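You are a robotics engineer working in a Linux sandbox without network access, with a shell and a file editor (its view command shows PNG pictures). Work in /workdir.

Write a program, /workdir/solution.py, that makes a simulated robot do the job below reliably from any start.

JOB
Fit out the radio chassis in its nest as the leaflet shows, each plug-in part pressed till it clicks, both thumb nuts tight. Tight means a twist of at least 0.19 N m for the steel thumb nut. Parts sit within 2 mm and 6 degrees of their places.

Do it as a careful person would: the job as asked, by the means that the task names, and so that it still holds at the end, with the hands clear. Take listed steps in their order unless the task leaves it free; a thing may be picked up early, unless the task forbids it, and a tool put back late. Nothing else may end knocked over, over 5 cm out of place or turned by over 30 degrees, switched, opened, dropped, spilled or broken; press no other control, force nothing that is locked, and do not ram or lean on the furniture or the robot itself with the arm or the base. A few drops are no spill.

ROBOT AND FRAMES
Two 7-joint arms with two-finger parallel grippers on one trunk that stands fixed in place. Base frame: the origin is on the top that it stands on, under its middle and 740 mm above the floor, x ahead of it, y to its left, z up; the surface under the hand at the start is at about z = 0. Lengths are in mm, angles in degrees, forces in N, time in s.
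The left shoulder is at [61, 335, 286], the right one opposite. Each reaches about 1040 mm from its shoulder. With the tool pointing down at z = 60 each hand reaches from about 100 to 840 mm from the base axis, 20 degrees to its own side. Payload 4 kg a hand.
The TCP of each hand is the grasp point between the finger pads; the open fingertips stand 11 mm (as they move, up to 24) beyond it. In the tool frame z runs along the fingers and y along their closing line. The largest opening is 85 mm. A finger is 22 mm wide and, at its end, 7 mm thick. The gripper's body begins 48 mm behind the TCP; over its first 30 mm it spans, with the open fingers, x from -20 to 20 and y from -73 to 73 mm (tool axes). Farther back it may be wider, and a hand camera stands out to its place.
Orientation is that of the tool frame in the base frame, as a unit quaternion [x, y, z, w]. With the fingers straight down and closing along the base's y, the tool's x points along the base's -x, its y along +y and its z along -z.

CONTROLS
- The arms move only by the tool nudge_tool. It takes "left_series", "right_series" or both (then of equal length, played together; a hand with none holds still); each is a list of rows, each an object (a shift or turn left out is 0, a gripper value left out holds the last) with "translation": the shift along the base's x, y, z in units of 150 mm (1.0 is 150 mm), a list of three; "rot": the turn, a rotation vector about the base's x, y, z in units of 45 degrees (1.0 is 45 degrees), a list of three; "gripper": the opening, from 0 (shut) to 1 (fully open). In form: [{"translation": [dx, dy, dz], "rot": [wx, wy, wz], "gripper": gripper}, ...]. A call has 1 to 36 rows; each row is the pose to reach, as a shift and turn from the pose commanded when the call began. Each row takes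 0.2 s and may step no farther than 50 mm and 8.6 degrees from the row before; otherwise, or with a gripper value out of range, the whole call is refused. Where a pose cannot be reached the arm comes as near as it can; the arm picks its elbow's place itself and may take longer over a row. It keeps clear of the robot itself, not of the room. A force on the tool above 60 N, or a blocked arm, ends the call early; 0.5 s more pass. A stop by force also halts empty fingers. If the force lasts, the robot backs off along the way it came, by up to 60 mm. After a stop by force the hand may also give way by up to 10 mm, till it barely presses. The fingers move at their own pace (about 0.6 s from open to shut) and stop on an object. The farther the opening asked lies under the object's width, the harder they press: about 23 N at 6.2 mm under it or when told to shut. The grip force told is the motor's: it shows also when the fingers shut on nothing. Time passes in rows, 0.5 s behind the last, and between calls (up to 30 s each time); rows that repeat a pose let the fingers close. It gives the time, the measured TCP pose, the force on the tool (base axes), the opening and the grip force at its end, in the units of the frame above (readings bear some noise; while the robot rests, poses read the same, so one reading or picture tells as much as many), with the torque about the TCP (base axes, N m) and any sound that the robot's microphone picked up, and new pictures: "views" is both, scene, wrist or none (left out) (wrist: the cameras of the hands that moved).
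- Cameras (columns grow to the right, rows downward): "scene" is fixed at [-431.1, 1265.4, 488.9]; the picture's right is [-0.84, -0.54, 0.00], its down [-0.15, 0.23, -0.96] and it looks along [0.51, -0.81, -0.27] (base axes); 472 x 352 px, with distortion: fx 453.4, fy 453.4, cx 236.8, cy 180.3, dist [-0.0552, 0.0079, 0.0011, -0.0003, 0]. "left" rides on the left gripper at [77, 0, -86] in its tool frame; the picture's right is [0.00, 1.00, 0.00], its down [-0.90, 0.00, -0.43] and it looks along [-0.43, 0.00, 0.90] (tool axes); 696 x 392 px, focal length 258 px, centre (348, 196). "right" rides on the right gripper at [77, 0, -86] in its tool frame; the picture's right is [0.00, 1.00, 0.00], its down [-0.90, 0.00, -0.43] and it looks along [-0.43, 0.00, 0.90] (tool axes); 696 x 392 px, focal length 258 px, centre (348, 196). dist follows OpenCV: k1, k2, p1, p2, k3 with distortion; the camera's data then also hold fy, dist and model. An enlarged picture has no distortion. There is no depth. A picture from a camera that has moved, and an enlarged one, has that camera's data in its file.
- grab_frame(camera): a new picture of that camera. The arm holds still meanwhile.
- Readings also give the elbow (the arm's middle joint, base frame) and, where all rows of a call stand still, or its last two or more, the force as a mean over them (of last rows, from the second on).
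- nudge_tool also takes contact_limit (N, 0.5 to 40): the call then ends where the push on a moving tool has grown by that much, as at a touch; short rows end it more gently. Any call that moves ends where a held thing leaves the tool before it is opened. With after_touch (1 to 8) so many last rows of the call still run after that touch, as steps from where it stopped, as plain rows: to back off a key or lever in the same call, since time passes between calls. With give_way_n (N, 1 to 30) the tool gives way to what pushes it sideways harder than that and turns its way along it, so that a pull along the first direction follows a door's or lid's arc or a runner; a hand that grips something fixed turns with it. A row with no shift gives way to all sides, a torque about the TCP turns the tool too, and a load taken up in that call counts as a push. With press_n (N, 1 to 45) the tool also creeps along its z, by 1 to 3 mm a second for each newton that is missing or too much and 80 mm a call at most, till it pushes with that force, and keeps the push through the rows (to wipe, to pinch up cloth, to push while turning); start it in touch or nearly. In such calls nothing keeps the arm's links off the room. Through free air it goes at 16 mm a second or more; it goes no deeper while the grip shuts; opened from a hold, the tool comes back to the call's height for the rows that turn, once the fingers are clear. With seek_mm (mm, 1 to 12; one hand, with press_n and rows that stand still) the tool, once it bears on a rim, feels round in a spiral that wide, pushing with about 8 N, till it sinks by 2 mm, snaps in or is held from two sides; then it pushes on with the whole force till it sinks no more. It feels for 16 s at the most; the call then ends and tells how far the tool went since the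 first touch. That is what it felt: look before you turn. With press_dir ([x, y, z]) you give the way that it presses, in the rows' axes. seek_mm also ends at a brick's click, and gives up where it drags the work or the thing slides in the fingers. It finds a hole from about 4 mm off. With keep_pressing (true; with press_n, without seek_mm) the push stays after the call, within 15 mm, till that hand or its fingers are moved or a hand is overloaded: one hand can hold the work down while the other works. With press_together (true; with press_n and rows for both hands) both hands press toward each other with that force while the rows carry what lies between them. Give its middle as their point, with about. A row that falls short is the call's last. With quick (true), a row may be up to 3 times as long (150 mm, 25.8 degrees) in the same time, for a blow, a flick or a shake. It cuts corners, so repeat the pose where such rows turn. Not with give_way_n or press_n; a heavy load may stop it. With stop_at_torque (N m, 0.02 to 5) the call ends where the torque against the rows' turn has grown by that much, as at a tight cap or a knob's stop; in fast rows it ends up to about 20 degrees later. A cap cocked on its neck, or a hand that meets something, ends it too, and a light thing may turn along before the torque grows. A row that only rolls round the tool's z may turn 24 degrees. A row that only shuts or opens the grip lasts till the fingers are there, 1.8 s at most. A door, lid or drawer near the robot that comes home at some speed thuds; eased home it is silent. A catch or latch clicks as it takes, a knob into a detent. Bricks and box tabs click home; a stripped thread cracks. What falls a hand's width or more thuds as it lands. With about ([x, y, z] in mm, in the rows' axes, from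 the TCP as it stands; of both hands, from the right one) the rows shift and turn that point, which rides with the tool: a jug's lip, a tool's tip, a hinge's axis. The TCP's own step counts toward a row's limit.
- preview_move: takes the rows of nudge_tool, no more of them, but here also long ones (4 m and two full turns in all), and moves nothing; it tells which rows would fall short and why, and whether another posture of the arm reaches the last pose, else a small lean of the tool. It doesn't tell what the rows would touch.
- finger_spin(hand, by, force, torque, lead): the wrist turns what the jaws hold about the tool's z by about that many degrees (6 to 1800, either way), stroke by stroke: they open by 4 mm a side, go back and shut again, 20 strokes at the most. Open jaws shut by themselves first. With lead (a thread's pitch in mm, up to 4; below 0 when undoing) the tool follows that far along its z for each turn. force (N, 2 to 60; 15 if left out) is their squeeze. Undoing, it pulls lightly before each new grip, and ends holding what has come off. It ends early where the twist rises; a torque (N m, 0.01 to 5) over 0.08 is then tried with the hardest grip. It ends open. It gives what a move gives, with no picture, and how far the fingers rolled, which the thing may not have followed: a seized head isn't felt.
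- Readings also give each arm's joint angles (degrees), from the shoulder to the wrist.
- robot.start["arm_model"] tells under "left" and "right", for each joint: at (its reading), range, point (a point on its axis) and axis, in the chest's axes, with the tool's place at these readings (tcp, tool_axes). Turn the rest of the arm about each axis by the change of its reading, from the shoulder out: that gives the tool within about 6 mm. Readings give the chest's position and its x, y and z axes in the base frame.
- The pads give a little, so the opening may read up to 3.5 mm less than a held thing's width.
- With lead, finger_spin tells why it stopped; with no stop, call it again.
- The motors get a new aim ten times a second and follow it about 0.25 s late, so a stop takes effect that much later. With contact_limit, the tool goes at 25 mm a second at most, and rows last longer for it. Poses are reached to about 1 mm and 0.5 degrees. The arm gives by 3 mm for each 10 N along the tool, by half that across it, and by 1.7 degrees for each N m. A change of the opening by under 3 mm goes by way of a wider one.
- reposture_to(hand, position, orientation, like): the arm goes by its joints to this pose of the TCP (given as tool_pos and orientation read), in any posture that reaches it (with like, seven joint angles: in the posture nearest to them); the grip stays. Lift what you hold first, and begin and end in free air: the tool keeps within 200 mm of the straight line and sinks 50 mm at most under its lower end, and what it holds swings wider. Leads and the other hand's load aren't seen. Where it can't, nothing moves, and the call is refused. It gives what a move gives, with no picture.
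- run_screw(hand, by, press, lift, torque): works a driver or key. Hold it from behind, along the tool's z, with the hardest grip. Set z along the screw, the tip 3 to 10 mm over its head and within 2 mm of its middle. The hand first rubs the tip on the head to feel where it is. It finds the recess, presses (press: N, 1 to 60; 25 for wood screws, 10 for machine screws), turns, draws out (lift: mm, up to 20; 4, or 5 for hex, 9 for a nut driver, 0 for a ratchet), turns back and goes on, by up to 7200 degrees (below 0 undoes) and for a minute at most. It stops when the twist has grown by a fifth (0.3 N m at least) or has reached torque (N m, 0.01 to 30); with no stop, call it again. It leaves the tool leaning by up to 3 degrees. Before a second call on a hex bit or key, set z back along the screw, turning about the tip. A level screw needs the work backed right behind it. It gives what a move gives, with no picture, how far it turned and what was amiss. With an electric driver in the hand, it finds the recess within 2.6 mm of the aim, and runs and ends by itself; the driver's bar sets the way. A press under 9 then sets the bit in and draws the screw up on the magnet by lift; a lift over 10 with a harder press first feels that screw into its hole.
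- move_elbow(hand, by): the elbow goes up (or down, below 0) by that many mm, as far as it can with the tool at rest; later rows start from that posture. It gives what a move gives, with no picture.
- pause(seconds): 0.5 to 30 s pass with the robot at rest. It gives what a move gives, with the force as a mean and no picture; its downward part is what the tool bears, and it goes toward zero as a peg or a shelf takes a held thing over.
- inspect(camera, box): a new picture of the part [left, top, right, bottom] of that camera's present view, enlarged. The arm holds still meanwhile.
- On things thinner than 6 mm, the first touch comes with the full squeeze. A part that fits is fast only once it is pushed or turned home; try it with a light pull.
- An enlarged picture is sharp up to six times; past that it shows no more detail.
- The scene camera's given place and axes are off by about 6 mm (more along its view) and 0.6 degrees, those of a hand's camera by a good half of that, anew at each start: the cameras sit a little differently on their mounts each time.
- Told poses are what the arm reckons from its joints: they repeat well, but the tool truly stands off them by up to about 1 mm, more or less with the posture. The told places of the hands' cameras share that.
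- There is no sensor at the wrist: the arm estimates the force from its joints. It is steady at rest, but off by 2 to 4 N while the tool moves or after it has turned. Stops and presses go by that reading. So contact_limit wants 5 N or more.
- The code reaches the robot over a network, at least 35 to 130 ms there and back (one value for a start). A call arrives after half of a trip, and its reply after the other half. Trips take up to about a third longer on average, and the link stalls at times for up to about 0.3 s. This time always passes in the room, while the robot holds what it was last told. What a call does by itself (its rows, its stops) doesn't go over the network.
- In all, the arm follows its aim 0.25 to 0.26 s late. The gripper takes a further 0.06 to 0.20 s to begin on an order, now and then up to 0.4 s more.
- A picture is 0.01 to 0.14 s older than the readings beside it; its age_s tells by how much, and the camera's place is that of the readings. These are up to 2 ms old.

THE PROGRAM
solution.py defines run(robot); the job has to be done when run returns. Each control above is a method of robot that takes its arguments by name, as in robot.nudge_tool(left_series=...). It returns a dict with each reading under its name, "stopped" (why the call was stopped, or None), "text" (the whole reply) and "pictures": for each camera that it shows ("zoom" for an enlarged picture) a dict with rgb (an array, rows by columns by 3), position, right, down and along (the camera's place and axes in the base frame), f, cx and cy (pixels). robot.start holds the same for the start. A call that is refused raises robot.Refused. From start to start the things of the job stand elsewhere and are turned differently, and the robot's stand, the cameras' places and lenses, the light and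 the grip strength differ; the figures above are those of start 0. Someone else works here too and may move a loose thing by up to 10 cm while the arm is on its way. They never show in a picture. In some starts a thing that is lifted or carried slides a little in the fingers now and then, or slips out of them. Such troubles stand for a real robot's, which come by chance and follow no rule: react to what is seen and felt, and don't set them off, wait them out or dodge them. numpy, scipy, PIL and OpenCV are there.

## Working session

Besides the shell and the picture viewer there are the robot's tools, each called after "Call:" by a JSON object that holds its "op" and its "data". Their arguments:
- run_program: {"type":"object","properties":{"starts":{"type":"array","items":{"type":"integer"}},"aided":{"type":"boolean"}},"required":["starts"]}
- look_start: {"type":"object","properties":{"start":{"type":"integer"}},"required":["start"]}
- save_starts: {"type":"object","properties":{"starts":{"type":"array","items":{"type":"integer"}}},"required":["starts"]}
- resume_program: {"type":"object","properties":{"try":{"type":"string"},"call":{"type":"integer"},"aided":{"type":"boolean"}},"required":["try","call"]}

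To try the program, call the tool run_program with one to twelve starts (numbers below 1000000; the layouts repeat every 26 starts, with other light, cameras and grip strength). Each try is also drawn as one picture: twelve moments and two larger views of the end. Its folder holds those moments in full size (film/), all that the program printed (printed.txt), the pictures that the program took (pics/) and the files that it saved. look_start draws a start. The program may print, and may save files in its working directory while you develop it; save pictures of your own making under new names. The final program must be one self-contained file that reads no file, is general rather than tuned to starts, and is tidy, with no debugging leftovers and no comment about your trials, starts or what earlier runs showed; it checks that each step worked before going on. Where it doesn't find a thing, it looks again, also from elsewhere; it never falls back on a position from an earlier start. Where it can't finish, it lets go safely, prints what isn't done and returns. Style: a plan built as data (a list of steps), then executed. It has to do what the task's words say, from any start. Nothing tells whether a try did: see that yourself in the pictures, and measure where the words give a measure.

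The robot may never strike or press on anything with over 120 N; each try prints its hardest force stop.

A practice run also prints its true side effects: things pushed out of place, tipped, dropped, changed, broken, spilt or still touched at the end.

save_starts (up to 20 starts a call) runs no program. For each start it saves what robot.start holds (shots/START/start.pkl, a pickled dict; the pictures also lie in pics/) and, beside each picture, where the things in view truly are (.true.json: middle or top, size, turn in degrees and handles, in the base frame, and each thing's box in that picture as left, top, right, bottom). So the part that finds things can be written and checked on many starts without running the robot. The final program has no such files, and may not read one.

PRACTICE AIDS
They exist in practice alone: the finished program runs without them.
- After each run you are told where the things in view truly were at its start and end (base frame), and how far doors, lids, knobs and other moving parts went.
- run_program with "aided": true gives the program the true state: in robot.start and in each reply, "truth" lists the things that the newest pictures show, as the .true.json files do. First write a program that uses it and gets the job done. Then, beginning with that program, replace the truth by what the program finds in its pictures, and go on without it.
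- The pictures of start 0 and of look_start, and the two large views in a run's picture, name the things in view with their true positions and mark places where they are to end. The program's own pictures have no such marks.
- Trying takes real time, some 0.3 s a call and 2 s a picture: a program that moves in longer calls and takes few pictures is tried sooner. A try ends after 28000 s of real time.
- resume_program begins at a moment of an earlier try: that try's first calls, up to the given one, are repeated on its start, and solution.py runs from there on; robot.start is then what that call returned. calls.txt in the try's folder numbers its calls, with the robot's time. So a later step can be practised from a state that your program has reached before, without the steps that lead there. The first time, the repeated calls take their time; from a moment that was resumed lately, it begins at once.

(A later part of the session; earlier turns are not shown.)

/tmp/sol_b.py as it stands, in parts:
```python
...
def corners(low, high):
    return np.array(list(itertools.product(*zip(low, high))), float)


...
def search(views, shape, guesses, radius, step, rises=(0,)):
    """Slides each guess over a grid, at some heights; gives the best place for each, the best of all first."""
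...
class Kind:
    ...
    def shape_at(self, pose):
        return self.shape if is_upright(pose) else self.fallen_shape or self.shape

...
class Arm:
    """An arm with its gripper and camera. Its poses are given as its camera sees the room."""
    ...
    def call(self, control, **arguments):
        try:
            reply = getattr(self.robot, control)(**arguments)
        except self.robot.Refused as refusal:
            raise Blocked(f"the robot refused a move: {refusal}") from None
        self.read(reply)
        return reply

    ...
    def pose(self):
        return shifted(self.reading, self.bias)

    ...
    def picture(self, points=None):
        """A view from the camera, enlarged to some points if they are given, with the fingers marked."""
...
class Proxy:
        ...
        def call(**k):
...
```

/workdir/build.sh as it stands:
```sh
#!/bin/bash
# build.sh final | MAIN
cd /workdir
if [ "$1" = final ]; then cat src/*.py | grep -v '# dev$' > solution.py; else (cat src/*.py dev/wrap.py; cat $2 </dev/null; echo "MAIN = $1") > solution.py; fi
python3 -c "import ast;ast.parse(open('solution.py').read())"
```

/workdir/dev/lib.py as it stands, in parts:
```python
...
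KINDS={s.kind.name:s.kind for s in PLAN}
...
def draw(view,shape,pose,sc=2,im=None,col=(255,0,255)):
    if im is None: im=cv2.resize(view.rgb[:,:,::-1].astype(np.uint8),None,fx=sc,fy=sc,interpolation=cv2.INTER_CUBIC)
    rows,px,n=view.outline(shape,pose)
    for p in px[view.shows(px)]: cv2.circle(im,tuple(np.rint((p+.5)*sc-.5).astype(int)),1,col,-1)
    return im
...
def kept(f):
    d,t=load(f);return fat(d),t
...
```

View /workdir/runs/033_start215/film.png

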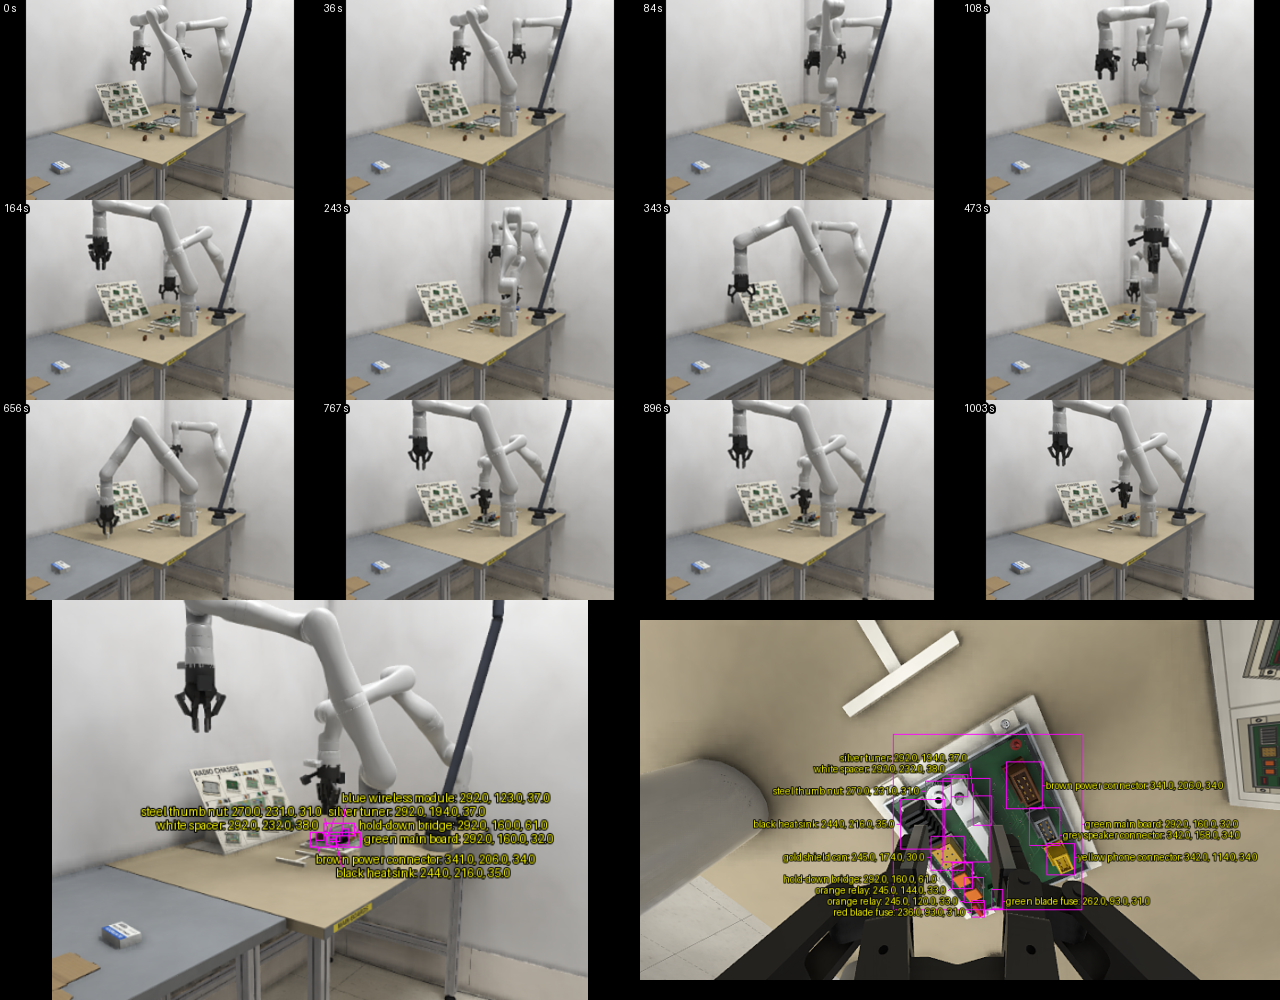

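```bash
cd /workdir/runs; for d in 033_start208 033_start218; do echo == $d; n=$(grep -n "STEP first thumb" $d/log.txt | head -1 | cut -d: -f1); tail -n +$n $d/log.txt | grep -E "thread on|finge|seated steel|TROUBLE" | cut -c1-300; done; echo; grep -h -A3 "thread on" 03[0-3]*/log.txt 02*/log.txt | grep "finge" | sed -E 's/.*fingers rolled/rolled/' | sort | uniq -c | sort -rn | head -20
```

```text
== 033_start208
[844 #436] thread on (0, 0) 6.6 [0.01 0.02]
[894 #438]       r finge {'by': 720, 'force': 15, 'torque': 0.22, 'lead': 1.0} -> [292.8, 231.4, 94.1] w 38.1 F [1.4, -0.7, 0.1] [  80   53   27   66  -24   66 -143]  fingers rolled: 720.0 strokes: 5
[894 #438] spun [ 0.45 -1.16  4.4 ] ['fingers rolled: 720.0', 'strokes: 5']
[894 #439] seated steel thumb nut 4.021123676236442 0.8504031539151322 ['snap']
[953 #441]       r finge {'by': 720, 'force': 15, 'torque': 0.22, 'lead': 0.5105618381182211} -> [292.4, 231.9, 92.4] w 37.5 F [0.1, 0.5, 0.3] [  79   53   25   66  -22   66 -144]  fingers rolled: 720.0 strokes: 5
[953 #441] spun [ 0.07 -0.52  2.68] ['fingers rolled: 720.0', 'strokes: 5']
[953 #442] seated steel thumb nut 2.2566824452421343 0.8578888385045818 ['snap']
[1012 #444]       r finge {'by': 720, 'force': 15, 'torque': 0.22, 'lead': 0.01} -> [292.5, 231.9, 91.6] w 37.5 F [-0.7, -0.6, -1.3] [  78   53   24   67  -22   65 -144]  fingers rolled: 720.0 strokes: 5
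[1012 #444] spun [ 0.17 -0.47  1.92] ['fingers rolled: 720.0', 'strokes: 5']
[1012 #445] seated steel thumb nut 0.1442552060391904 0.8495280535192063 ['snap']
[1035 #447]       r finge {'by': 720, 'force': 15, 'torque': 0.22, 'lead': 0.01} -> [292.1, 231.6, 91.8] w 37.5 F [0.2, 0.3, -0.7] [ 63  52 -10  66  10  63 -18] the twist at the wrist rose to the torque asked for fingers rolled: 21.0 strokes: 2 stopped: the twist at the wrist rose to the torque aske
[1035 #447] spun [-0.17 -0.72  2.08] ['fingers rolled: 21.0', 'strokes: 2', 'stopped: the twist at the wrist rose to the torque asked for']
[1035 #448] seated steel thumb nut -0.06038534446284416 0.8783472156323835 ['snap']
[1046 #450]       r finge {'by': 120, 'force': 15, 'torque': 0.3, 'lead': 0.01} -> [292.2, 231.9, 92.8] w 37.5 F [0.6, -0.5, 0.9] [  76   52   18   67  -16   64 -122]  fingers rolled: 120.0 strokes: 2
[1046 #450] spun [-0.07 -0.41  3.02] ['fingers rolled: 120.0', 'strokes: 2']
[1046 #451] seated steel thumb nut 0.1356992674058759 0.7992203623097972 ['snap']
[1081 #453]       r finge {'by': 120, 'force': 15, 'torque': 0.26, 'lead': 0.01} -> [292.7, 231.1, 93.0] w 37.5 F [-0.5, 0.4, 0.4] [  76   52   20   67  -18   63 -128]  fingers rolled: 120.0 strokes: 5
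[1081 #453] spun [ 0.43 -1.14  3.27] ['fingers rolled: 120.0', 'strokes: 5']
[1081 #454] seated steel thumb nut 0.13902087938109986 0.817795079841466 ['snap']
[1105 #456]       r finge {'by': 120, 'force': 15, 'torque': 0.22, 'lead': 0.01} -> [293.0, 231.8, 92.8] w 37.5 F [-1.0, 0.0, 0.6] [ 70  52   6  66  -6  63 -78] the twist at the wrist rose to the torque asked for fingers rolled: 47.0 strokes: 3 stopped: the twist at the wrist rose to the torque aske
[1105 #456] spun [ 0.76 -0.38  3.05] ['fingers rolled: 47.0', 'strokes: 3', 'stopped: the twist at the wrist rose to the torque asked for']
[1105 #457] seated steel thumb nut 0.012409585684665103 0.9075060020918473 ['snap']
[1127 #472] thread on (0, 0) 6.4 [ 0.04 -0.07]
[1188 #474]       r finge {'by': 720, 'force': 15, 'torque': 0.22, 'lead': 1.0} -> [292.2, 88.4, 95.6] w 38.1 F [0.6, 0.7, 0.1] [  75   38   23   97  -19   49 -105]  fingers rolled: 720.0 strokes: 6
[1188 #474] spun [-0.22  0.82  5.7 ] ['fingers rolled: 720.0', 'strokes: 6']
[1188 #475] seated steel thumb nut 3.9222281060637556 0.8139006232747592 ['snap']
[1248 #477]       r finge {'by': 720, 'force': 15, 'torque': 0.22, 'lead': 0.4611140530318778} -> [291.9, 88.3, 92.6] w 38.1 F [-0.2, -1.7, -0.3] [  77   38   24   98  -19   48 -106]  fingers rolled: 720.0 strokes: 6
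[1248 #477] spun [-0.59  0.73  2.68] ['fingers rolled: 720.0', 'strokes: 6']
[1248 #478] seated steel thumb nut 2.1116737809475197 0.8122966873180951 ['snap']
[1307 #480]       r finge {'by': 720, 'force': 15, 'torque': 0.22, 'lead': 0.01} -> [291.9, 88.0, 92.9] w 38.1 F [-0.2, 0.9, 1.3] [  76   38   24   98  -20   48 -105]  fingers rolled: 720.0 strokes: 6
[1307 #480] spun [-0.56  0.44  2.99] ['fingers rolled: 720.0', 'strokes: 6']
[1307 #481] seated steel thumb nut 0.11378557754409258 0.7962585906926737 ['snap']
[1322 #483]       r finge {'by': 720, 'force': 15, 'torque': 0.22, 'lead': 0.01} -> [292.6, 87.7, 93.1] w 38.4 F [1.9, -0.9, 0.1] [ 72  38  18  98 -15  47 -88] the twist at the wrist rose to the torque asked for fingers rolled: 27.0 strokes: 2 stopped: the twist at the wrist rose to the torque asked
[1322 #483] spun [0.18 0.12 3.15] ['fingers rolled: 27.0', 'strokes: 2', 'stopped: the twist at the wrist rose to the torque asked for']
[1322 #484] seated steel thumb nut -0.0036491423171511883 0.9018285129625336 ['snap']
[1342 #486]       r finge {'by': 120, 'force': 15, 'torque': 0.3, 'lead': 0.01} -> [292.5, 87.8, 93.6] w 37.5 F [-0.8, 1.5, -0.3] [ 74  38  20  98 -16  48 -87]  fingers rolled: 120.0 strokes: 3
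[1342 #486] spun [0.   0.21 3.6 ] ['fingers rolled: 120.0', 'strokes: 3']
[1342 #487] seated steel thumb nut 0.013782548752530488 0.9145859725707274 ['snap']
[1370 #489]       r finge {'by': 120, 'force': 15, 'torque': 0.26, 'lead': 0.01} -> [292.2, 87.8, 93.3] w 37.5 F [-1.2, -0.9, -0.8] [ 79  39  28  99 -23  48 -84]  fingers rolled: 120.0 strokes: 4
[1370 #489] spun [-0.19  0.22  3.28] ['fingers rolled: 120.0', 'strokes: 4']
[1370 #490] seated steel thumb nut 0.10121342526749544 0.891673692742155 ['snap']
[1383 #492]       r finge {'by': 120, 'force': 15, 'torque': 0.22, 'lead': 0.01} -> [292.4, 87.9, 93.2] w 37.5 F [-0.6, 0.2, 0.2] [ 79  39  29  98 -24  49 -88] the twist at the wrist rose to the torque asked for fingers rolled: 2.0 strokes: 2 stopped: the twist at the wrist rose to the torque asked 
[1383 #492] spun [-0.07  0.34  3.17] ['fingers rolled: 2.0', 'strokes: 2', 'stopped: the twist at the wrist rose to the torque asked for']
[1383 #493] seated steel thumb nut 0.06350386024244159 0.8686739682073243 ['snap']
== 033_start218
[936 #461] thread on (0, 0) 6.4 [ 0.14 -0.32]
[985 #463]       r finge {'by': 720, 'force': 15, 'torque': 0.22, 'lead': 1.0} -> [191.5, 81.7, 94.4] w 37.5 F [3.8, 1.9, -0.6] [  98   36   38  108  -30   46 -164]  fingers rolled: 720.0 strokes: 5
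[985 #463] spun [0.36 0.47 4.6 ] ['fingers rolled: 720.0', 'strokes: 5']
[985 #464] seated steel thumb nut 4.22066212090575 0.7636039232364886 ['snap']
[1045 #466]       r finge {'by': 720, 'force': 15, 'torque': 0.22, 'lead': 0.6103310604528751} -> [191.6, 81.7, 94.0] w 37.5 F [-0.6, 1.1, -1.1] [  97   36   37  108  -29   45 -165]  fingers rolled: 720.0 strokes: 5
[1045 #466] spun [0.47 0.49 4.15] ['fingers rolled: 720.0', 'strokes: 5']
[1045 #467] seated steel thumb nut 2.247543341208825 0.7659452798884492 ['snap']
[1104 #469]       r finge {'by': 720, 'force': 15, 'torque': 0.22, 'lead': 0.01} -> [191.7, 81.4, 91.6] w 37.5 F [-0.7, -1.1, 0.2] [  97   36   37  108  -30   45 -165]  fingers rolled: 720.0 strokes: 5
[1104 #469] spun [0.55 0.27 1.7 ] ['fingers rolled: 720.0', 'strokes: 5']
[1104 #470] seated steel thumb nut 0.2895162434232006 0.7671690308439234 ['snap']
[1140 #472]       r finge {'by': 720, 'force': 15, 'torque': 0.22, 'lead': 0.01} -> [191.7, 81.1, 93.7] w 37.5 F [-0.6, -1.0, 0.5] [ 68  32  -6 107   5  40 -42] the twist at the wrist rose to the torque asked for fingers rolled: 193.0 strokes: 4 stopped: the twist at the wrist rose to the torque ask
[1140 #472] spun [0.55 0.11 3.79] ['fingers rolled: 193.0', 'strokes: 4', 'stopped: the twist at the wrist rose to the torque asked for']
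[1140 #473] seated steel thumb nut -0.2851926512647154 0.9010093916843374 ['snap']
[1151 #475]       r finge {'by': 120, 'force': 15, 'torque': 0.3, 'lead': 0.01} -> [191.8, 81.2, 93.1] w 37.5 F [0.6, 0.2, 0.7] [  91   34   27  107  -22   44 -138]  fingers rolled: 120.0 strokes: 2
[1151 #475] spun [0.55 0.24 3.17] ['fingers rolled: 120.0', 'strokes: 2']
[1151 #476] seated steel thumb nut 0.036492140015930374 0.7855404980778534 ['snap']
[1178 #478]       r finge {'by': 120, 'force': 15, 'torque': 0.26, 'lead': 0.01} -> [191.6, 82.2, 93.2] w 36.9 F [-0.9, 1.4, -0.1] [  94   35   32  108  -25   44 -150]  fingers rolled: 120.0 strokes: 4
[1178 #478] spun [0.3  1.25 3.24] ['fingers rolled: 120.0', 'strokes: 4']
[1178 #479] seated steel thumb nut -0.04266418396834837 0.7782193639936595 ['snap']
[1198 #481]       r finge {'by': 120, 'force': 15, 'torque': 0.22, 'lead': 0.01} -> [191.6, 81.3, 93.2] w 37.5 F [0.8, -2.5, 0.9] [  85   33   20  108  -17   42 -116] the twist at the wrist rose to the torque asked for fingers rolled: 17.0 strokes: 2 stopped: the twist at the wrist rose to the torqu
[1198 #481] spun [0.27 0.4  3.21] ['fingers rolled: 17.0', 'strokes: 2', 'stopped: the twist at the wrist rose to the torque asked for']
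[1198 #482] seated steel thumb nut -0.24484001064796246 0.8343374268163963 ['snap']
[1262 #514] thread on (0, 0) 6.6 [0.21 0.31]
[1322 #516]       l finge {'by': 720, 'force': 15, 'torque': 0.22, 'lead': 1.0} -> [192.1, -62.4, 95.4] w 38.1 F [0.2, 0.6, -0.9] [ 55  33 -23 109  19  42  32]  fingers rolled: 720.0 strokes: 6
[1322 #516] spun [ 0.59 -0.02  5.7 ] ['fingers rolled: 720.0', 'strokes: 6']
[1322 #517] seated steel thumb nut 4.032843802254945 0.7913642205126583 ['snap']
[1382 #519]       l finge {'by': 720, 'force': 15, 'torque': 0.22, 'lead': 0.5164219011274724} -> [192.1, -62.2, 92.1] w 38.1 F [2.0, 1.4, 1.6] [ 52  34 -28 110  23  41  29]  fingers rolled: 720.0 strokes: 6
[1382 #519] spun [0.53 0.25 2.36] ['fingers rolled: 720.0', 'strokes: 6']
[1382 #520] seated steel thumb nut 2.273085894325881 0.7844093738851461 ['snap']
[1442 #522]       l finge {'by': 720, 'force': 15, 'torque': 0.22, 'lead': 0.01} -> [192.3, -62.0, 92.1] w 37.5 F [-1.2, 0.6, 0.9] [ 52  35 -28 109  24  42  27]  fingers rolled: 720.0 strokes: 6
[1442 #522] spun [0.82 0.51 2.37] ['fingers rolled: 720.0', 'strokes: 6']
[1442 #523] seated steel thumb nut 0.05324419179956408 0.8007159640561747 ['snap']
[1457 #525]       l finge {'by': 720, 'force': 15, 'torque': 0.22, 'lead': 0.01} -> [191.9, -62.0, 93.3] w 37.5 F [0.6, -1.3, -2.4] [ 54  34 -25 110  22  42  17] the twist at the wrist rose to the torque asked for fingers rolled: 42.0 strokes: 2 stopped: the twist at the wrist rose to the torque ask
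[1457 #525] spun [0.4  0.45 3.49] ['fingers rolled: 42.0', 'strokes: 2', 'stopped: the twist at the wrist rose to the torque asked for']
[1457 #526] seated steel thumb nut 0.4095634903270309 0.7613187977534187 ['snap']
[1467 #528]       l finge {'by': 120, 'force': 15, 'torque': 0.3, 'lead': 0.01} -> [192.6, -62.3, 92.7] w 37.5 F [-2.5, 0.1, 4.8] [ 35  45 -57 109  48  53 113]  fingers rolled: 120.0 strokes: 2
[1467 #528] spun [1.11 0.21 2.84] ['fingers rolled: 120.0', 'strokes: 2']
[1467 #529] seated steel thumb nut 0.3713277330430742 0.784087764101423 ['snap']
[1496 #531]       l finge {'by': 120, 'force': 15, 'torque': 0.26, 'lead': 0.01} -> [192.5, -62.4, 94.7] w 37.5 F [-0.5, -0.7, 0.5] [ 34  46 -58 108  48  54 118]  fingers rolled: 120.0 strokes: 4
[1496 #531] spun [ 1.07 -0.02  4.9 ] ['fingers rolled: 120.0', 'strokes: 4']
[1496 #532] seated steel thumb nut 0.3550752466608955 0.7575348916904537 ['snap']
[1533 #534]       l finge {'by': 120, 'force': 15, 'torque': 0.22, 'lead': 0.01} -> [192.1, -61.5, 93.7] w 36.9 F [-0.1, 1.0, -1.2] [ 34  46 -60 109  50  55 124]  fingers rolled: 120.0 strokes: 5
[1533 #534] spun [0.74 0.81 3.89] ['fingers rolled: 120.0', 'strokes: 5']
[1533 #535] seated steel thumb nut 0.23277480733181477 0.7840598096242185 ['snap']
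[1533 #535] TROUBLE the thumb nut does not get tight 
[1554 #542]       l finge {'by': 720, 'force': 15, 'torque': 0.22, 'lead': 0.01} -> [192.2, -61.1, 92.7] w 37.5 F [-0.9, 1.0, 0.0] [ 32  50 -64 109  54  59 143] the twist at the wrist rose to the torque asked for fingers rolled: 17.0 strokes: 2 stopped: the twist at the wrist rose to the torque aske
[1554 #542] spun [0.87 1.15 2.95] ['fingers rolled: 17.0', 'strokes: 2', 'stopped: the twist at the wrist rose to the torque asked for']
[1554 #543] seated steel thumb nut 0.2845813829758157 0.7953522499242993 ['snap']
[1589 #545]       l finge {'by': 120, 'force': 15, 'torque': 0.3, 'lead': 0.01} -> [192.4, -62.0, 94.1] w 37.5 F [0.4, -1.2, -1.2] [ 35  45 -58 109  48  54 117]  fingers rolled: 120.0 strokes: 4
[1589 #545] spun [1.06 0.13 4.41] ['fingers rolled: 120.0', 'strokes: 4']
[1589 #546] seated steel thumb nut -0.006306136607797441 0.7923629662502161 ['snap']
[1615 #548]       l finge {'by': 120, 'force': 15, 'torque': 0.26, 'lead': 0.01} -> [191.8, -61.9, 93.7] w 37.5 F [1.5, -0.7, -2.3] [ 43  39 -43 109  36  47  70] the twist at the wrist rose to the torque asked for fingers rolled: 103.0 strokes: 3 stopped: the twist at the wrist rose to the torque as
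[1615 #548] spun [0.51 0.21 4.07] ['fingers rolled: 103.0', 'strokes: 3', 'stopped: the twist at the wrist rose to the torque asked for']
[1615 #549] seated steel thumb nut 0.46402844588305925 0.7477889718683028 ['snap']

     61 rolled: 720.0', 'strokes: 5']
     61 rolled: 720.0 strokes: 5
     11 rolled: 720.0', 'strokes: 6']
     11 rolled: 720.0 strokes: 6
      3 rolled: 930.0', 'strokes: 6']
      3 rolled: 930.0 strokes: 6
      2 rolled: 870.0', 'strokes: 6']
      2 rolled: 870.0 strokes: 6
      2 rolled: 820.0', 'strokes: 6']
      2 rolled: 820.0 strokes: 6
      1 rolled: 940.0', 'strokes: 6']
      1 rolled: 940.0 strokes: 6
      1 rolled: 920.0', 'strokes: 6']
      1 rolled: 920.0 strokes: 6
      1 rolled: 890.0', 'strokes: 6']
      1 rolled: 890.0 strokes: 6
      1 rolled: 800.0', 'strokes: 5']
      1 rolled: 800.0 strokes: 5
      1 rolled: 780.0', 'strokes: 5']
      1 rolled: 780.0 strokes: 5
```

```bash
cd /workdir/runs; n=$(grep -n "STEP bridge" 033_start214/log.txt | head -1 | cut -d: -f1); tail -n +$n 033_start214/log.txt | grep -vE "REFUSED|travel trouble|repos|  kept" | head -95 | cut -c1-210
```

```text
[662 #345] STEP bridge onto the spacers left pitch 0 0 cost 8 final True [ 208.8  -336.45    0.  ] [0. 0. 1.]
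[675 #349] TROUBLE the robot refused a move: it found no way there; nothing moved 
[677 #351]       l nudge [0. 0. 3.] g=-1 lim=None -> [399.8, -7.9, 352.7] w 19.1 F [0.7, 0.6, 0.4] 
[679 #353]       r nudge [0. 0. 3.] g=-1 lim=None -> [524.0, -205.9, 402.6] w 19.5 F [0.3, -2.0, -0.9] 
[679 #353] STEP bridge onto the spacers left pitch 8 8 cost 26 final True [ 208.8  -336.45    0.  ] [0. 0. 1.]
[693 #355]       l nudge [0 0 0] g=24 lim=None -> [220.9, -340.4, 106.2] w 24.2 F [-4.2, 0.7, 1.2] 
[693 #356] hover hold-down bridge 0.90709816370663 1.0 [ 1.91 -1.84  0.  ] 0.7426472466666253
[695 #357]       l nudge [ -7.96   1.66 -52.29] g=-1 lim=None -> [212.9, -338.7, 53.9] w 24.2 F [-4.2, 0.2, 0.1] 
[698 #358]       l nudge [  0.   0. -22.] g=-1 lim=7 -> [213.5, -338.4, 31.4] w 24.2 F [-0.4, -1.2, -0.1] 
[699 #359]       l nudge [0 0 0] g=0 lim=None -> [213.5, -338.4, 31.5] w 12.1 F [-1.1, -0.4, 0.1] 
[700 #360]       l nudge [ 9.85 -3.45 95.  ] g=-1 lim=None -> [222.8, -341.9, 126.9] w 12.1 F [0.2, -0.9, 0.0] 
[708 #362] TROUBLE the hold-down bridge slipped out of the fingers 
[710 #364]       r nudge [0. 0. 3.] g=-1 lim=None -> [523.8, -205.8, 405.4] w 19.5 F [-0.3, -0.9, 1.8] 
[712 #366]       l nudge [0. 0. 3.] g=-1 lim=None -> [326.2, -233.5, 143.1] w 0.0 F [2.8, -1.2, -0.1] 
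[722 #372] identify [ 295.78 -273.89   10.  ] [('hold-dow', (0.31))]
[722 #373] identify [ 281.96 -256.67   10.  ] []
[722 #373] scan []
[722 #373] examine hold-down bridge 0 views 1.0 (([0., 0., 1.]), ([ 301.22, -282.36,    8.  ])) was [0. 0. 1.] [ 301.22 -282.36    8.  ]
[722 #373] STEP bridge onto the spacers left pitch 0 0 cost 5 final True [ 301.22 -282.36    0.  ] [0. 0. 1.]
[735 #377]       l nudge [0 0 0] g=24 lim=None -> [300.7, -281.9, 105.9] w 24.2 F [3.8, -0.6, -0.5] 
[735 #378] hover hold-down bridge 0.23636958111091688 1.0 [ 3.29 -0.06  0.  ] 0.648529550281922
[735 #378] TROUBLE the hold-down bridge is no longer where it was 
[738 #380]       l nudge [ 0.    0.   29.11] g=-1 lim=None -> [301.3, -282.3, 135.3] w 24.2 F [3.3, 0.3, 0.3] 
[740 #382]       r nudge [0. 0. 3.] g=-1 lim=None -> [523.8, -205.9, 403.2] w 19.5 F [1.2, -1.8, -0.2] 
[750 #388] identify [ 295.91 -273.92   10.  ] [('hold-dow', (0.31))]
[750 #389] identify [ 282.09 -256.53   10.  ] []
[750 #389] scan []
[750 #389] examine hold-down bridge 0 views 1.0 (([0., 0., 1.]), ([ 301.47, -282.3 ,    8.  ])) was [0. 0. 1.] [ 301.47 -282.3     8.  ]
[750 #389] STEP bridge onto the spacers left pitch 0 0 cost 6 final True [ 301.47 -282.3     0.  ] [0. 0. 1.]
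[768 #393]       l nudge [0 0 0] g=24 lim=None -> [301.4, -281.5, 105.9] w 24.2 F [5.1, -0.7, -0.2] 
[768 #394] hover hold-down bridge 0.36816638068357194 1.0 [ 3.44 -0.95  0.  ] 1.0855518537266944
[770 #395]       l nudge [  3.42  -0.95 -53.01] g=-1 lim=None -> [304.3, -282.7, 52.8] w 24.2 F [5.3, -0.8, 0.7] 
[772 #396]       l nudge [  0.   0. -22.] g=-1 lim=7 -> [304.3, -283.0, 31.1] w 24.2 F [-1.1, 1.3, -0.7] 
[774 #397]       l nudge [0 0 0] g=0 lim=None -> [304.3, -283.1, 31.4] w 17.9 F [0.2, -0.7, -0.5] 
[775 #398]       l nudge [0 0 0] g=24 lim=None -> [304.3, -282.9, 31.2] w 24.2 F [0.6, 0.1, -1.7] 
[775 #398] TROUBLE the hold-down bridge was not between the fingers 
[778 #400]       l nudge [  0.    0.  103.9] g=-1 lim=None -> [304.4, -282.8, 135.0] w 24.2 F [-0.7, 0.5, -0.4] 
[780 #402]       r nudge [0. 0. 3.] g=-1 lim=None -> [524.1, -206.3, 402.6] w 19.5 F [-0.1, -2.6, -0.5] 
[802 #412] identify [ 296.18 -274.19   10.  ] [('hold-dow', (0.31))]
[802 #413] identify [ 282.38 -256.68   10.  ] []
[802 #413] scan []
[802 #413] examine hold-down bridge 0 views 1.0 (([0., 0., 1.]), ([ 301.71, -282.55,    8.  ])) was [0. 0. 1.] [ 301.71 -282.55    8.  ]
[802 #413] STEP bridge onto the spacers right pitch 8 8 cost 12 final True [ 301.71 -282.55    0.  ] [0. 0. 1.]
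[811 #415]       r nudge [0 0 0] g=24 lim=None -> [311.3, -272.9, 105.9] w 23.8 F [0.8, -0.6, 0.2] 
[811 #416] hover hold-down bridge 0.3437913949265351 1.0 [ 1.15 -2.12  0.  ] 1.7945565431750972
[813 #417]       r nudge [ -5.84  -9.87 -52.3 ] g=-1 lim=None -> [305.1, -282.6, 54.0] w 23.8 F [1.4, -2.1, -0.3] 
[815 #418]       r nudge [  0.   0. -22.] g=-1 lim=7 -> [305.1, -282.4, 31.5] w 23.8 F [0.2, 0.6, 0.0] 
[817 #419]       r nudge [0 0 0] g=0 lim=None -> [305.2, -282.5, 31.8] w 17.9 F [-0.7, 0.7, 0.0] 
[818 #420]       r nudge [0 0 0] g=24 lim=None -> [305.2, -282.5, 31.7] w 24.2 F [-0.5, 1.2, -1.3] 
[818 #420] TROUBLE the hold-down bridge was not between the fingers 
[820 #422]       l nudge [0. 0. 3.] g=-1 lim=None -> [398.7, 669.8, 402.9] w 24.2 F [-3.0, 1.2, -0.7] 
[823 #424]       r nudge [  0.     0.   103.21] g=-1 lim=None -> [305.3, -283.0, 135.4] w 24.2 F [0.0, 1.1, -0.9] 
[829 #428] identify [ 301.93 -270.9    10.  ] [('hold-dow', (0.36))]
[829 #429] identify [ 287.04 -257.43   10.  ] []
[829 #429] scan []
[829 #429] examine hold-down bridge 0 views 1.0 (([0., 0., 1.]), ([ 305.2 , -285.39,    8.  ])) was [0. 0. 1.] [ 305.2  -285.39    8.  ]
[829 #429] STEP bridge onto the spacers right pitch 0 0 cost 14 final True [ 305.2  -285.39    0.  ] [0. 0. 1.]
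[846 #432]       r nudge [0 0 0] g=24 lim=None -> [305.7, -285.5, 106.2] w 24.2 F [2.2, -2.4, 0.9] 
[846 #433] hover hold-down bridge 0.28666753543294077 1.0 [-0.35  2.22  0.  ] 0.6283489698108169
[846 #433] TROUBLE the hold-down bridge is no longer where it was 
[848 #435]       l nudge [0. 0. 3.] g=-1 lim=None -> [398.8, 669.7, 406.1] w 24.2 F [-3.4, 0.9, -1.1] 
[850 #437]       r nudge [ 0.    0.   28.69] g=-1 lim=None -> [305.8, -285.6, 134.2] w 24.2 F [0.3, -2.0, -0.4] 
[855 #441] identify [ 293.76 -275.54   10.  ] [('hold-dow', (0.29))]
[855 #441] scan ['hold-dow']
[862 #445] identify [ 296.13 -275.68   10.  ] [('hold-dow', (0.34))]
[862 #446] identify [ 282.32 -258.5    10.  ] []
[862 #446] scan []
[862 #446] examine hold-down bridge 0 views 1.0 (([0., 0., 1.]), ([ 303.45, -283.12,    8.  ])) was [0. 0. 1.] [ 303.45 -283.12    8.  ]
[862 #446] STEP bridge onto the spacers right pitch 16 16 cost 25 final True [ 303.45 -283.12    0.  ] [0. 0. 1.]
[872 #449]       r nudge [0 0 0] g=24 lim=None -> [323.1, -264.2, 104.9] w 24.2 F [0.3, -2.3, -0.7] 
[872 #450] hover hold-down bridge 0.2898024863352332 1.0 [ 1.17 -0.36  0.  ] 0.7801466423295097
[872 #450] TROUBLE the hold-down bridge is no longer where it was 
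[875 #452]       l nudge [0. 0. 3.] g=-1 lim=None -> [399.0, 669.9, 408.7] w 24.2 F [-3.6, -0.3, -0.2] 
[877 #454]       r nudge [ 0.    0.   30.09] g=-1 lim=None -> [322.2, -264.1, 135.1] w 24.2 F [0.9, -2.4, -0.4] 
[884 #458] identify [ 293.72 -275.27   10.  ] [('hold-dow', (0.28))]
[884 #458] scan ['hold-dow']
[891 #462] identify [ 296.33 -275.28   10.  ] [('hold-dow', (0.33))]
[891 #463] identify [ 283.13 -258.35   10.  ] []
[891 #463] scan []
[891 #463] examine hold-down bridge 0 views 1.0 (([0., 0., 1.]), ([ 303.74, -282.82,    8.  ])) was [0. 0. 1.] [ 303.74 -282.82    8.  ]
[891 #463] STEP bridge onto the spacers left pitch 8 8 cost 29 final True [ 303.74 -282.82    0.  ] [0. 0. 1.]
[910 #468]       l nudge [0 0 0] g=24 lim=None -> [294.4, -292.1, 105.7] w 24.2 F [-0.3, 1.3, -1.7] 
[910 #469] hover hold-down bridge 0.32975557043615605 1.0 [ 2.19 -0.32  0.  ] 0.12222031220616392
[912 #470]       l nudge [  9.46   7.16 -52.27] g=-1 lim=None -> [303.7, -284.6, 53.7] w 24.2 F [1.0, 0.2, -0.8] 
[915 #471]       l nudge [  0.   0. -22.] g=-1 lim=7 -> [303.8, -284.6, 31.5] w 24.2 F [0.2, 0.5, 1.3] 
[916 #472]       l nudge [0 0 0] g=0 lim=None -> [303.9, -284.8, 31.7] w 17.9 F [-0.2, 0.1, 0.8] 
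[918 #473]       l nudge [0 0 0] g=24 lim=None -> [303.9, -284.7, 31.6] w 24.2 F [-0.5, 0.5, 0.9] 
[918 #473] TROUBLE the hold-down bridge was not between the fingers 
[920 #475]       l nudge [  0.     0.   103.29] g=-1 lim=None -> [303.8, -284.8, 135.6] w 24.2 F [-2.3, 0.9, 0.4] 
[923 #477]       r nudge [0. 0. 3.] g=-1 lim=None -> [524.3, -205.9, 402.6] w 24.2 F [0.1, 0.7, -0.6] 
[942 #485] identify [ 296.34 -275.42   10.  ] [('hold-dow', (0.32))]
[942 #486] identify [ 282.83 -258.3    10.  ] []
[942 #486] scan []
[942 #486] examine hold-down bridge 0 views 1.0 (([0., 0., 1.]), ([ 304.06, -283.26,    8.  ])) was [0. 0. 1.] [ 304.06 -283.26    8.  ]
[942 #486] STEP bridge onto the spacers right pitch 0 0 cost 30 final True [ 304.06 -283.26    0.  ] [0. 0. 1.]
```

```bash
cd /workdir/runs; n=$(grep -n "^\[942 #486\] STEP bridge" 033_start214/log.txt | head -1 | cut -d: -f1); tail -n +$n 033_start214/log.txt | grep -vE "REFUSED|travel trouble|repos|  kept|scan" | grep -E "STEP|hover|g=0|TROUBLE|identify|thread|seated|examine" | head -32 | cut -c1-190; ls 033_start214/*hover* | tail -14; cat ../dev/lib.py
```

```text
[942 #486] STEP bridge onto the spacers right pitch 0 0 cost 30 final True [ 304.06 -283.26    0.  ] [0. 0. 1.]
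[951 #490] hover hold-down bridge 0.38240778384221197 1.0 [ 0.63 -0.68  0.  ] 0.5933074621866106
[957 #493]       r nudge [0 0 0] g=0 lim=None -> [304.6, -284.3, 30.6] w 18.3 F [-2.4, -0.5, 1.0] 
[959 #494] TROUBLE the hold-down bridge was not between the fingers 
[972 #504] identify [ 303.26 -271.6    10.  ] [('hold-dow', (0.37))]
[972 #505] identify [ 289.24 -257.61   10.  ] []
[972 #505] examine hold-down bridge 0 views 1.0 (([0., 0., 1.]), ([ 304.79, -287.9 ,    8.  ])) was [0. 0. 1.] [ 304.79 -287.9     8.  ]
[972 #505] STEP bridge onto the spacers left pitch 8 8 cost 29 final True [ 304.79 -287.9     0.  ] [0. 0. 1.]
[991 #509] hover hold-down bridge 0.32886859612342284 1.0 [1.48 3.81 0.  ] 0.5997166071823634
[997 #512]       l nudge [0 0 0] g=0 lim=None -> [304.0, -285.6, 31.5] w 17.9 F [0.2, -0.7, 0.4] 
[998 #513] TROUBLE the hold-down bridge was not between the fingers 
[1018 #524] identify [ 302.37 -271.58   10.  ] [('hold-dow', (0.37))]
[1018 #525] identify [ 287.61 -257.52   10.  ] []
[1018 #525] examine hold-down bridge 0 views 1.0 (([0., 0., 1.]), ([ 306.02, -286.49,    8.  ])) was [0. 0. 1.] [ 306.02 -286.49    8.  ]
[1018 #525] STEP bridge onto the spacers right pitch 8 8 cost 37 final True [ 306.02 -286.49    0.  ] [0. 0. 1.]
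[1035 #529] hover hold-down bridge 0.30470832559663025 1.0 [-0.26  1.93  0.  ] 0.5981825517456569
[1040 #532]       r nudge [0 0 0] g=0 lim=None -> [308.1, -282.8, 31.9] w 0.0 F [-1.1, -2.8, 1.3] 
[1042 #533] TROUBLE the hold-down bridge was not between the fingers 
[1052 #541] identify [ 288.78 -259.23   10.  ] []
[1059 #545] identify [ 248.4  -349.47   10.  ] [('hold-dow', (0.89)), ('steel th', (0.02))]
[1059 #546] identify [ 290.16 -261.24   10.  ] []
[1059 #546] examine hold-down bridge 0 views 1.0 (([0., 0., 1.]), ([ 250.29, -349.82,    8.  ])) was [0. 0. 1.] [ 250.29 -349.82    8.  ]
[1059 #546] STEP bridge onto the spacers left pitch 0 0 cost 31 final True [ 250.29 -349.82    0.  ] [0. 0. 1.]
[1082 #552] hover hold-down bridge 0.8680571055467884 1.0 [ 1.98 -0.34  0.  ] 0.7437806770374403
[1088 #555]       l nudge [0 0 0] g=0 lim=None -> [251.5, -349.4, 31.2] w 12.1 F [-0.4, 1.0, -0.9] 
[1103 #563] thread on (0, 0) 0.3 [-0.22 -0.25]
[1106 #566] seated hold-down bridge 0.594797499379041 0.8637564476279171 ['snap', 'thud']
[1106 #566] STEP first thumb nut tight right pitch 0 0 cost 2 final True [382.1  -51.72   0.  ] [0. 0. 1.]
[1112 #569] hover steel thumb nut 0.8212727920055636 0.8765432098765432 [-1.76  1.06  0.  ] 0.0
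[1117 #572]       r nudge [0 0 0] g=0 lim=None -> [381.1, -50.7, 32.3] w 25.0 F [1.6, 2.9, -1.2] 
[1120 #574] TROUBLE the steel thumb nut slipped out of the fingers 
[1128 #582] identify [ 291.85 -259.43   10.  ] []
033_start214/057_hover.pkl
033_start214/061_hover.pkl
033_start214/065_hover.pkl
033_start214/069_hover.pkl
033_start214/074_hover.pkl
033_start214/079_hover.pkl
033_start214/083_hover.pkl
033_start214/087_hover.pkl
033_start214/091_hover.pkl
033_start214/096_hover.pkl
033_start214/098_hover.pkl
033_start214/103_hover.pkl
033_start214/109_hover.pkl
033_start214/111_hover.pkl
import sys,pickle,glob,json,time,os
sys.path.insert(0,'/workdir/dev')
exec(compile(''.join(open(f).read() for f in sorted(glob.glob('/workdir/src/*.py'))),'/workdir/all.py','exec'))
open('/workdir/all.py','w').write(''.join(open(f).read() for f in sorted(glob.glob('/workdir/src/*.py'))))
np.set_printoptions(precision=2,suppress=True,linewidth=170)
def load(f): return pickle.load(open(f,'rb'))
KINDS={s.kind.name:s.kind for s in PLAN}
def true_things(s):
    out=[]
    for c in('scene','left','right'):
        for t in json.load(open(f'/workdir/shots/{s}/pics/000_{c}.true.json'))['things']:
            if not any(u['name']==t['name'] and u['centre']==t['centre'] for u in out): out.append(t)
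    return out
def draw(view,shape,pose,sc=2,im=None,col=(255,0,255)):
    if im is None: im=cv2.resize(view.rgb[:,:,::-1].astype(np.uint8),None,fx=sc,fy=sc,interpolation=cv2.INTER_CUBIC)
    rows,px,n=view.outline(shape,pose)
    for p in px[view.shows(px)]: cv2.circle(im,tuple(np.rint((p+.5)*sc-.5).astype(int)),1,col,-1)
    return im
def note(*a): pass
def keep(*a): pass
def fat(x):
    if isinstance(x,dict) and 'view' in x:
        v=View(dict(rgb=cv2.imdecode(x['jpg'],1),right=x['told'][:3,0],down=x['told'][:3,1],along=x['told'][:3,2],position=x['told'][:3,3],f=x['f'],cx=x['middle'][0]+.5,cy=x['middle'][1]+.5))
        v.pose=x['pose'];v.hidden=np.unpackbits(x['hidden'])[:v.hidden.size].reshape(v.hidden.shape)
        if x['bench'] is not None: v.tints=tint_of(v.soft)-x['bench'];v.bare=is_bare(v.tints)
        return v
    if isinstance(x,dict) and 'bits' in x: return np.unpackbits(x['bits'])[:np.prod(x['shape'])].reshape(x['shape'])>0
    if isinstance(x,list): return [fat(y) for y in x]
    return x
def kept(f):
    d,t=load(f);return fat(d),t
KINDS['chassis']=CHASSIS
```

```bash
cd /workdir/dev; cat > b1.py <<'E'
from lib import *
ims=[]
for f in sys.argv[1:]:
    (v,name,a,*b),t=kept(f); k=KINDS[name]; p=b[0] if b else a
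    im=draw(v,k.shape_at(p),p,1); ims.append(cv2.resize(im,(640,int(640*im.shape[0]/im.shape[1]))))
h=max(i.shape[0] for i in ims); ims=[np.pad(i,((0,h-i.shape[0]),(0,0),(0,0))) for i in ims]
while len(ims)%2: ims.append(ims[0]*0)
cv2.imwrite('/workdir/pics/m.png',np.vstack([np.hstack(ims[i:i+2]) for i in range(0,len(ims),2)]))
E
python3 b1.py ../runs/033_start214/{065,069,091,103}_hover.pkl ../runs/033_start215/06{1,2}_seated.pkl; grep -n "identify" ../runs/033_start214/log.txt | sed -n 1,40p | grep -E "\[ 2[89]" | cut -c1-140 | head
```

```text
35:[78 #35] identify [ 292.3  -253.51   10.  ] [('grey spe', (0.32)), ('silver t', (0.06))]
63:[99 #51] identify [ 291.34 -259.36   10.  ] [('grey spe', (0.35)), ('silver t', (0.09)), ('white sp', (0.03))]
453:[722 #372] identify [ 295.78 -273.89   10.  ] [('hold-dow', (0.31))]
455:[722 #373] identify [ 281.96 -256.67   10.  ] []
473:[750 #388] identify [ 295.91 -273.92   10.  ] [('hold-dow', (0.31))]
475:[750 #389] identify [ 282.09 -256.53   10.  ] []
507:[802 #412] identify [ 296.18 -274.19   10.  ] [('hold-dow', (0.31))]
509:[802 #413] identify [ 282.38 -256.68   10.  ] []
529:[829 #429] identify [ 287.04 -257.43   10.  ] []
544:[855 #441] identify [ 293.76 -275.54   10.  ] [('hold-dow', (0.29))]
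```

View /workdir/pics/m.png

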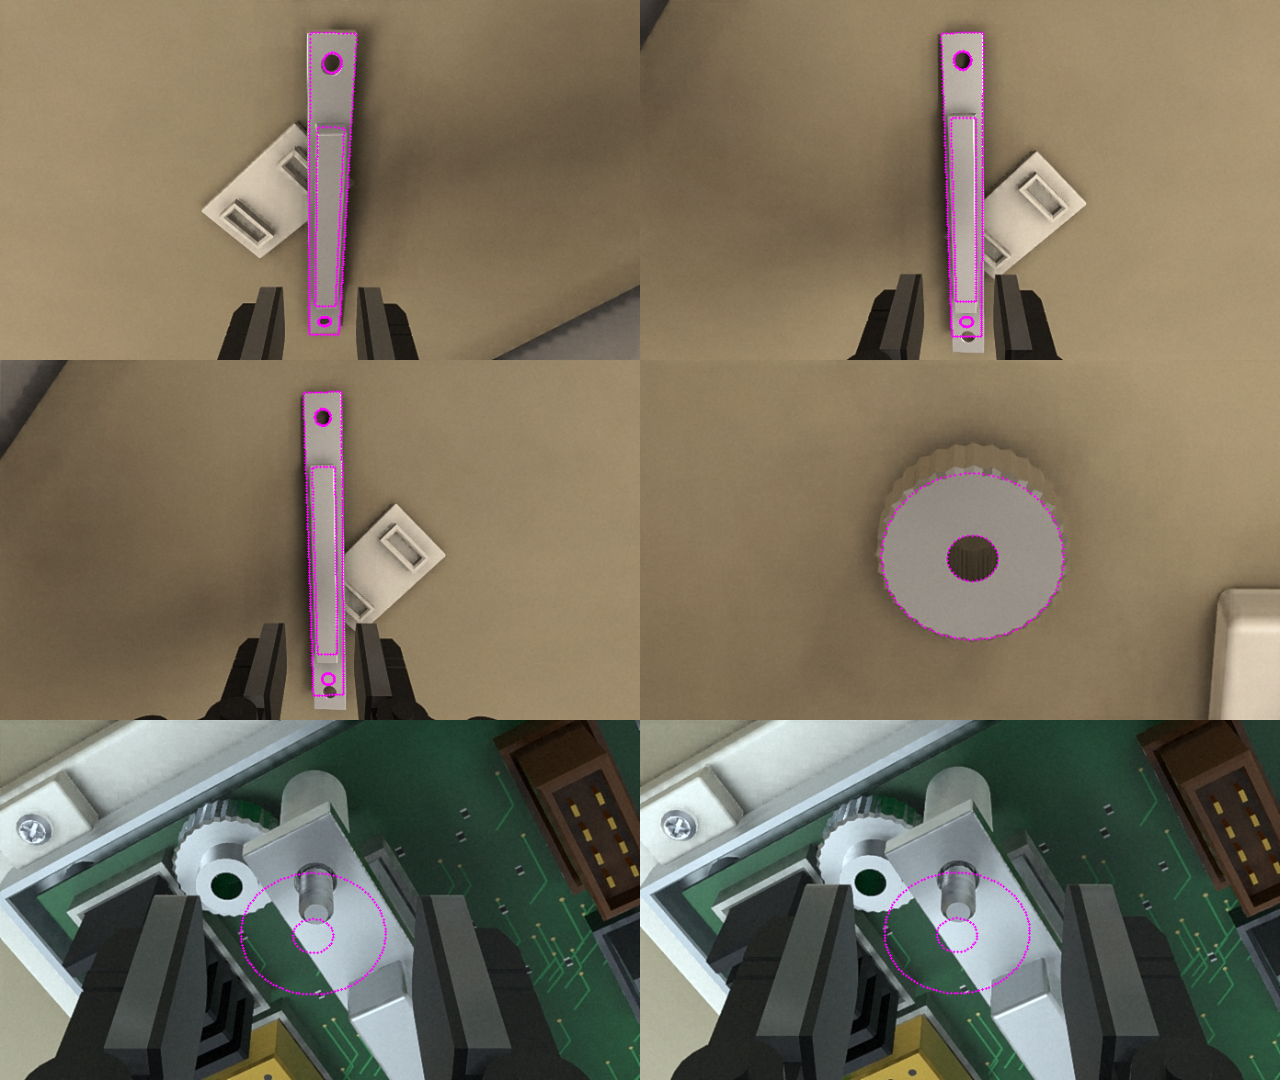

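```bash
cd /workdir/runs; grep -n "finger_spin" 033_start215/calls.txt | head -2 | cut -c1-200; sed -n 386,396p 033_start215/calls.txt | cut -c1-220; grep -E "seated|thread on" 033_start215/log.txt | grep -v kept | head -24 | cut -c1-120; echo; cat 0[23]*/log.txt | grep -E "\] seated " | python3 -c "
import sys,re,collections
d=collections.defaultdict(list)
for l in sys.stdin:
    m=re.search(r'seated (.*?) (-?[\d.e-]+) ([\d.e-]+) \[',l)
    if m: d[m[1]].append(float(m[3]))
for k,v in d.items(): v.sort(); print(k,len(v),[round(x,2) for x in v[:4]],round(v[len(v)//20],2),round(v[len(v)//2],2))
"; grep -h "bridge slipped" 0[0-3]*/log.txt | wc -l; grep -h "slipped" 02[0-9]*/log.txt 030*/log.txt 033*/log.txt | sed -E 's/.*TROUBLE//' | sort | uniq -c
```

```text
393:393 754.9 s finger_spin
397:397 760.0 s finger_spin
386 724.8 s nudge_tool
387 725.7 s nudge_tool
388 727.3 s nudge_tool
389 728.2 s nudge_tool
390 730.0 s nudge_tool
391 731.5 s nudge_tool
392 732.5 s nudge_tool
393 754.9 s finger_spin
394 756.5 s nudge_tool
395 756.5 s inspect
396 757.7 s nudge_tool
[152 #81] thread on (0, 0) 0.7 [ 0.34 -0.19]
[154 #84] board seated [ 0.62  0.15 20.71] [-0.1   0.1  -0.01] 0.7814126230274159
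[221 #116] seated brown power connector 0.06021689676672537 0.9692889470668392 ['snap']
[295 #152] seated grey speaker connector -0.7077388489177601 0.903180945270447 ['snap']
[383 #189] seated yellow phone connector 0.0777592747921183 0.9875905682158578 ['snap']
[412 #205] seated silver tuner -0.3459969512534542 0.8631200877846639 ['snap']
[441 #222] seated blue wireless module -0.045264479328782414 0.9355156811144667 ['snap']
[470 #238] seated gold shield can -0.13176496341014854 0.9952422626717431 ['snap']
[496 #254] seated black heat sink -0.18338011344273042 0.7443578380545924 ['snap']
[524 #271] seated orange relay 0.4194176524229931 0.994442700338663 ['snap']
[553 #288] seated orange relay 0.7566982011718331 0.9938422224965989 ['snap']
[592 #308] seated green blade fuse -0.4900592952716316 0.8791293655529332 ['snap']
[617 #325] seated red blade fuse -0.6451456212494868 0.9640205634765233 ['snap']
[644 #339] thread on (0, 0) 0.4 [0.45 0.13]
[646 #342] seated white spacer 1.245587702170372 0.8153411185875835 ['snap']
[674 #356] thread on (0, 0) 0.6 [-0.04  0.39]
[676 #359] seated white spacer 1.435001789834665 0.8723663618230236 ['snap']
[707 #374] thread on (0, 0) 0.1 [ 0.39 -0.08]
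[709 #377] seated hold-down bridge 0.09627192165370957 0.9029589152037284 ['snap']
[732 #391] thread on (0, 0) 5.9 [ 0.09 -0.18]
[756 #395] seated steel thumb nut 5.939269865887944 0.17409147914341647 ['snap']
[762 #399] seated steel thumb nut 6.186286026417221 0.14850806875028486 ['snap']
[766 #403] seated steel thumb nut 5.7244289980089675 0.17123568275728096 ['snap']
[772 #407] seated steel thumb nut 5.328396036838008 0.16563540898593035 ['snap']

brown power connector 64 [0.76, 0.78, 0.86, 0.86] 0.86 0.97
grey speaker connector 64 [0.78, 0.78, 0.79, 0.83] 0.83 0.93
yellow phone connector 62 [0.51, 0.68, 0.81, 0.83] 0.83 0.98
silver tuner 61 [0.65, 0.77, 0.78, 0.78] 0.78 0.87
blue wireless module 63 [0.71, 0.72, 0.75, 0.81] 0.81 0.94
gold shield can 57 [0.66, 0.69, 0.71, 0.73] 0.71 0.92
black heat sink 57 [0.55, 0.56, 0.6, 0.61] 0.6 0.71
orange relay 108 [0.53, 0.54, 0.68, 0.74] 0.83 0.99
green blade fuse 51 [0.73, 0.74, 0.75, 0.76] 0.75 0.86
red blade fuse 51 [0.85, 0.85, 0.85, 0.86] 0.85 0.91
white spacer 97 [0.78, 0.79, 0.8, 0.8] 0.81 0.86
hold-down bridge 57 [0.7, 0.74, 0.79, 0.79] 0.79 0.87
steel thumb nut 483 [0.12, 0.13, 0.13, 0.13] 0.16 0.82
2
      1  the gold shield can slipped out of the fingers
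      1  the gold shield can slipped out of the fingers 
      1  the green blade fuse slipped out of the fingers
      1  the hold-down bridge slipped out of the fingers 
      1  the orange relay slipped out of the fingers
      1  the silver tuner slipped out of the fingers
      4  the steel thumb nut slipped out of the fingers
      1  the steel thumb nut slipped out of the fingers 
      3  the white spacer slipped out of the fingers
      2  the white spacer slipped out of the fingers 
      1 [358 #206] travel trouble 50 the silver tuner slipped out of the fingers
      1 [691 #347] travel trouble 50 the orange relay slipped out of the fingers
      1 [794 #472] travel trouble 50 the steel thumb nut slipped out of the fingers
```

```bash
cd /workdir/runs; for f in 02[0-9]*/log.txt 030*/log.txt 033*/log.txt; do awk '/STEP .* thumb nut/{n=1} n&&/thread on/{print $6,$7,$8,$9,$10}' $f; done | sed -E 's/^[^ ]* //' | awk '{print $1}' | sort | uniq -c | head -30; grep -h "thread on" 033_start21[2-4]/log.txt | tail -3
```

```text
      1 5.7
      1 5.8
      2 5.9
      1 6.0
      3 6.1
      8 6.2
      9 6.3
     11 6.4
     16 6.5
     14 6.6
      4 6.7
      2 6.8
      3 6.9
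      3 7.4
[1103 #563] thread on (0, 0) 0.3 [-0.22 -0.25]
[1194 #611] thread on (0, 0) 7.4 [-0.54 -0.28]
[1508 #672] thread on (0, 0) 6.3 [0.13 0.64]
```

```bash
cd /workdir; cat > dev/nutx.py <<'E'
def nutx(robot):
    arm = Arm(robot, 'right'); ims = []
    def shot():
        v = arm.picture(np.array([292, 232, 68]) + 28 * corners(-np.ones(3), np.ones(3))); ims.append(cv2.resize(v.rgb[:, :, ::-1].astype(np.uint8), (480, 270)))
    shot()
    for by in (20, 60, 150, 150, 150):
        r = arm.call('finger_spin', hand='right', by=by, force=15, torque=0.22, lead=1.0); shot()
        print(by, arm.pose[:3, 3], arm.opening, arm.joints, r['text'].split('\n')[-3:])
    cv2.imwrite('x.png', np.vstack([np.hstack(ims[:3]), np.hstack(ims[3:6])]))
E
./build.sh nutx dev/nutx.py
```

```text
(no output)
```

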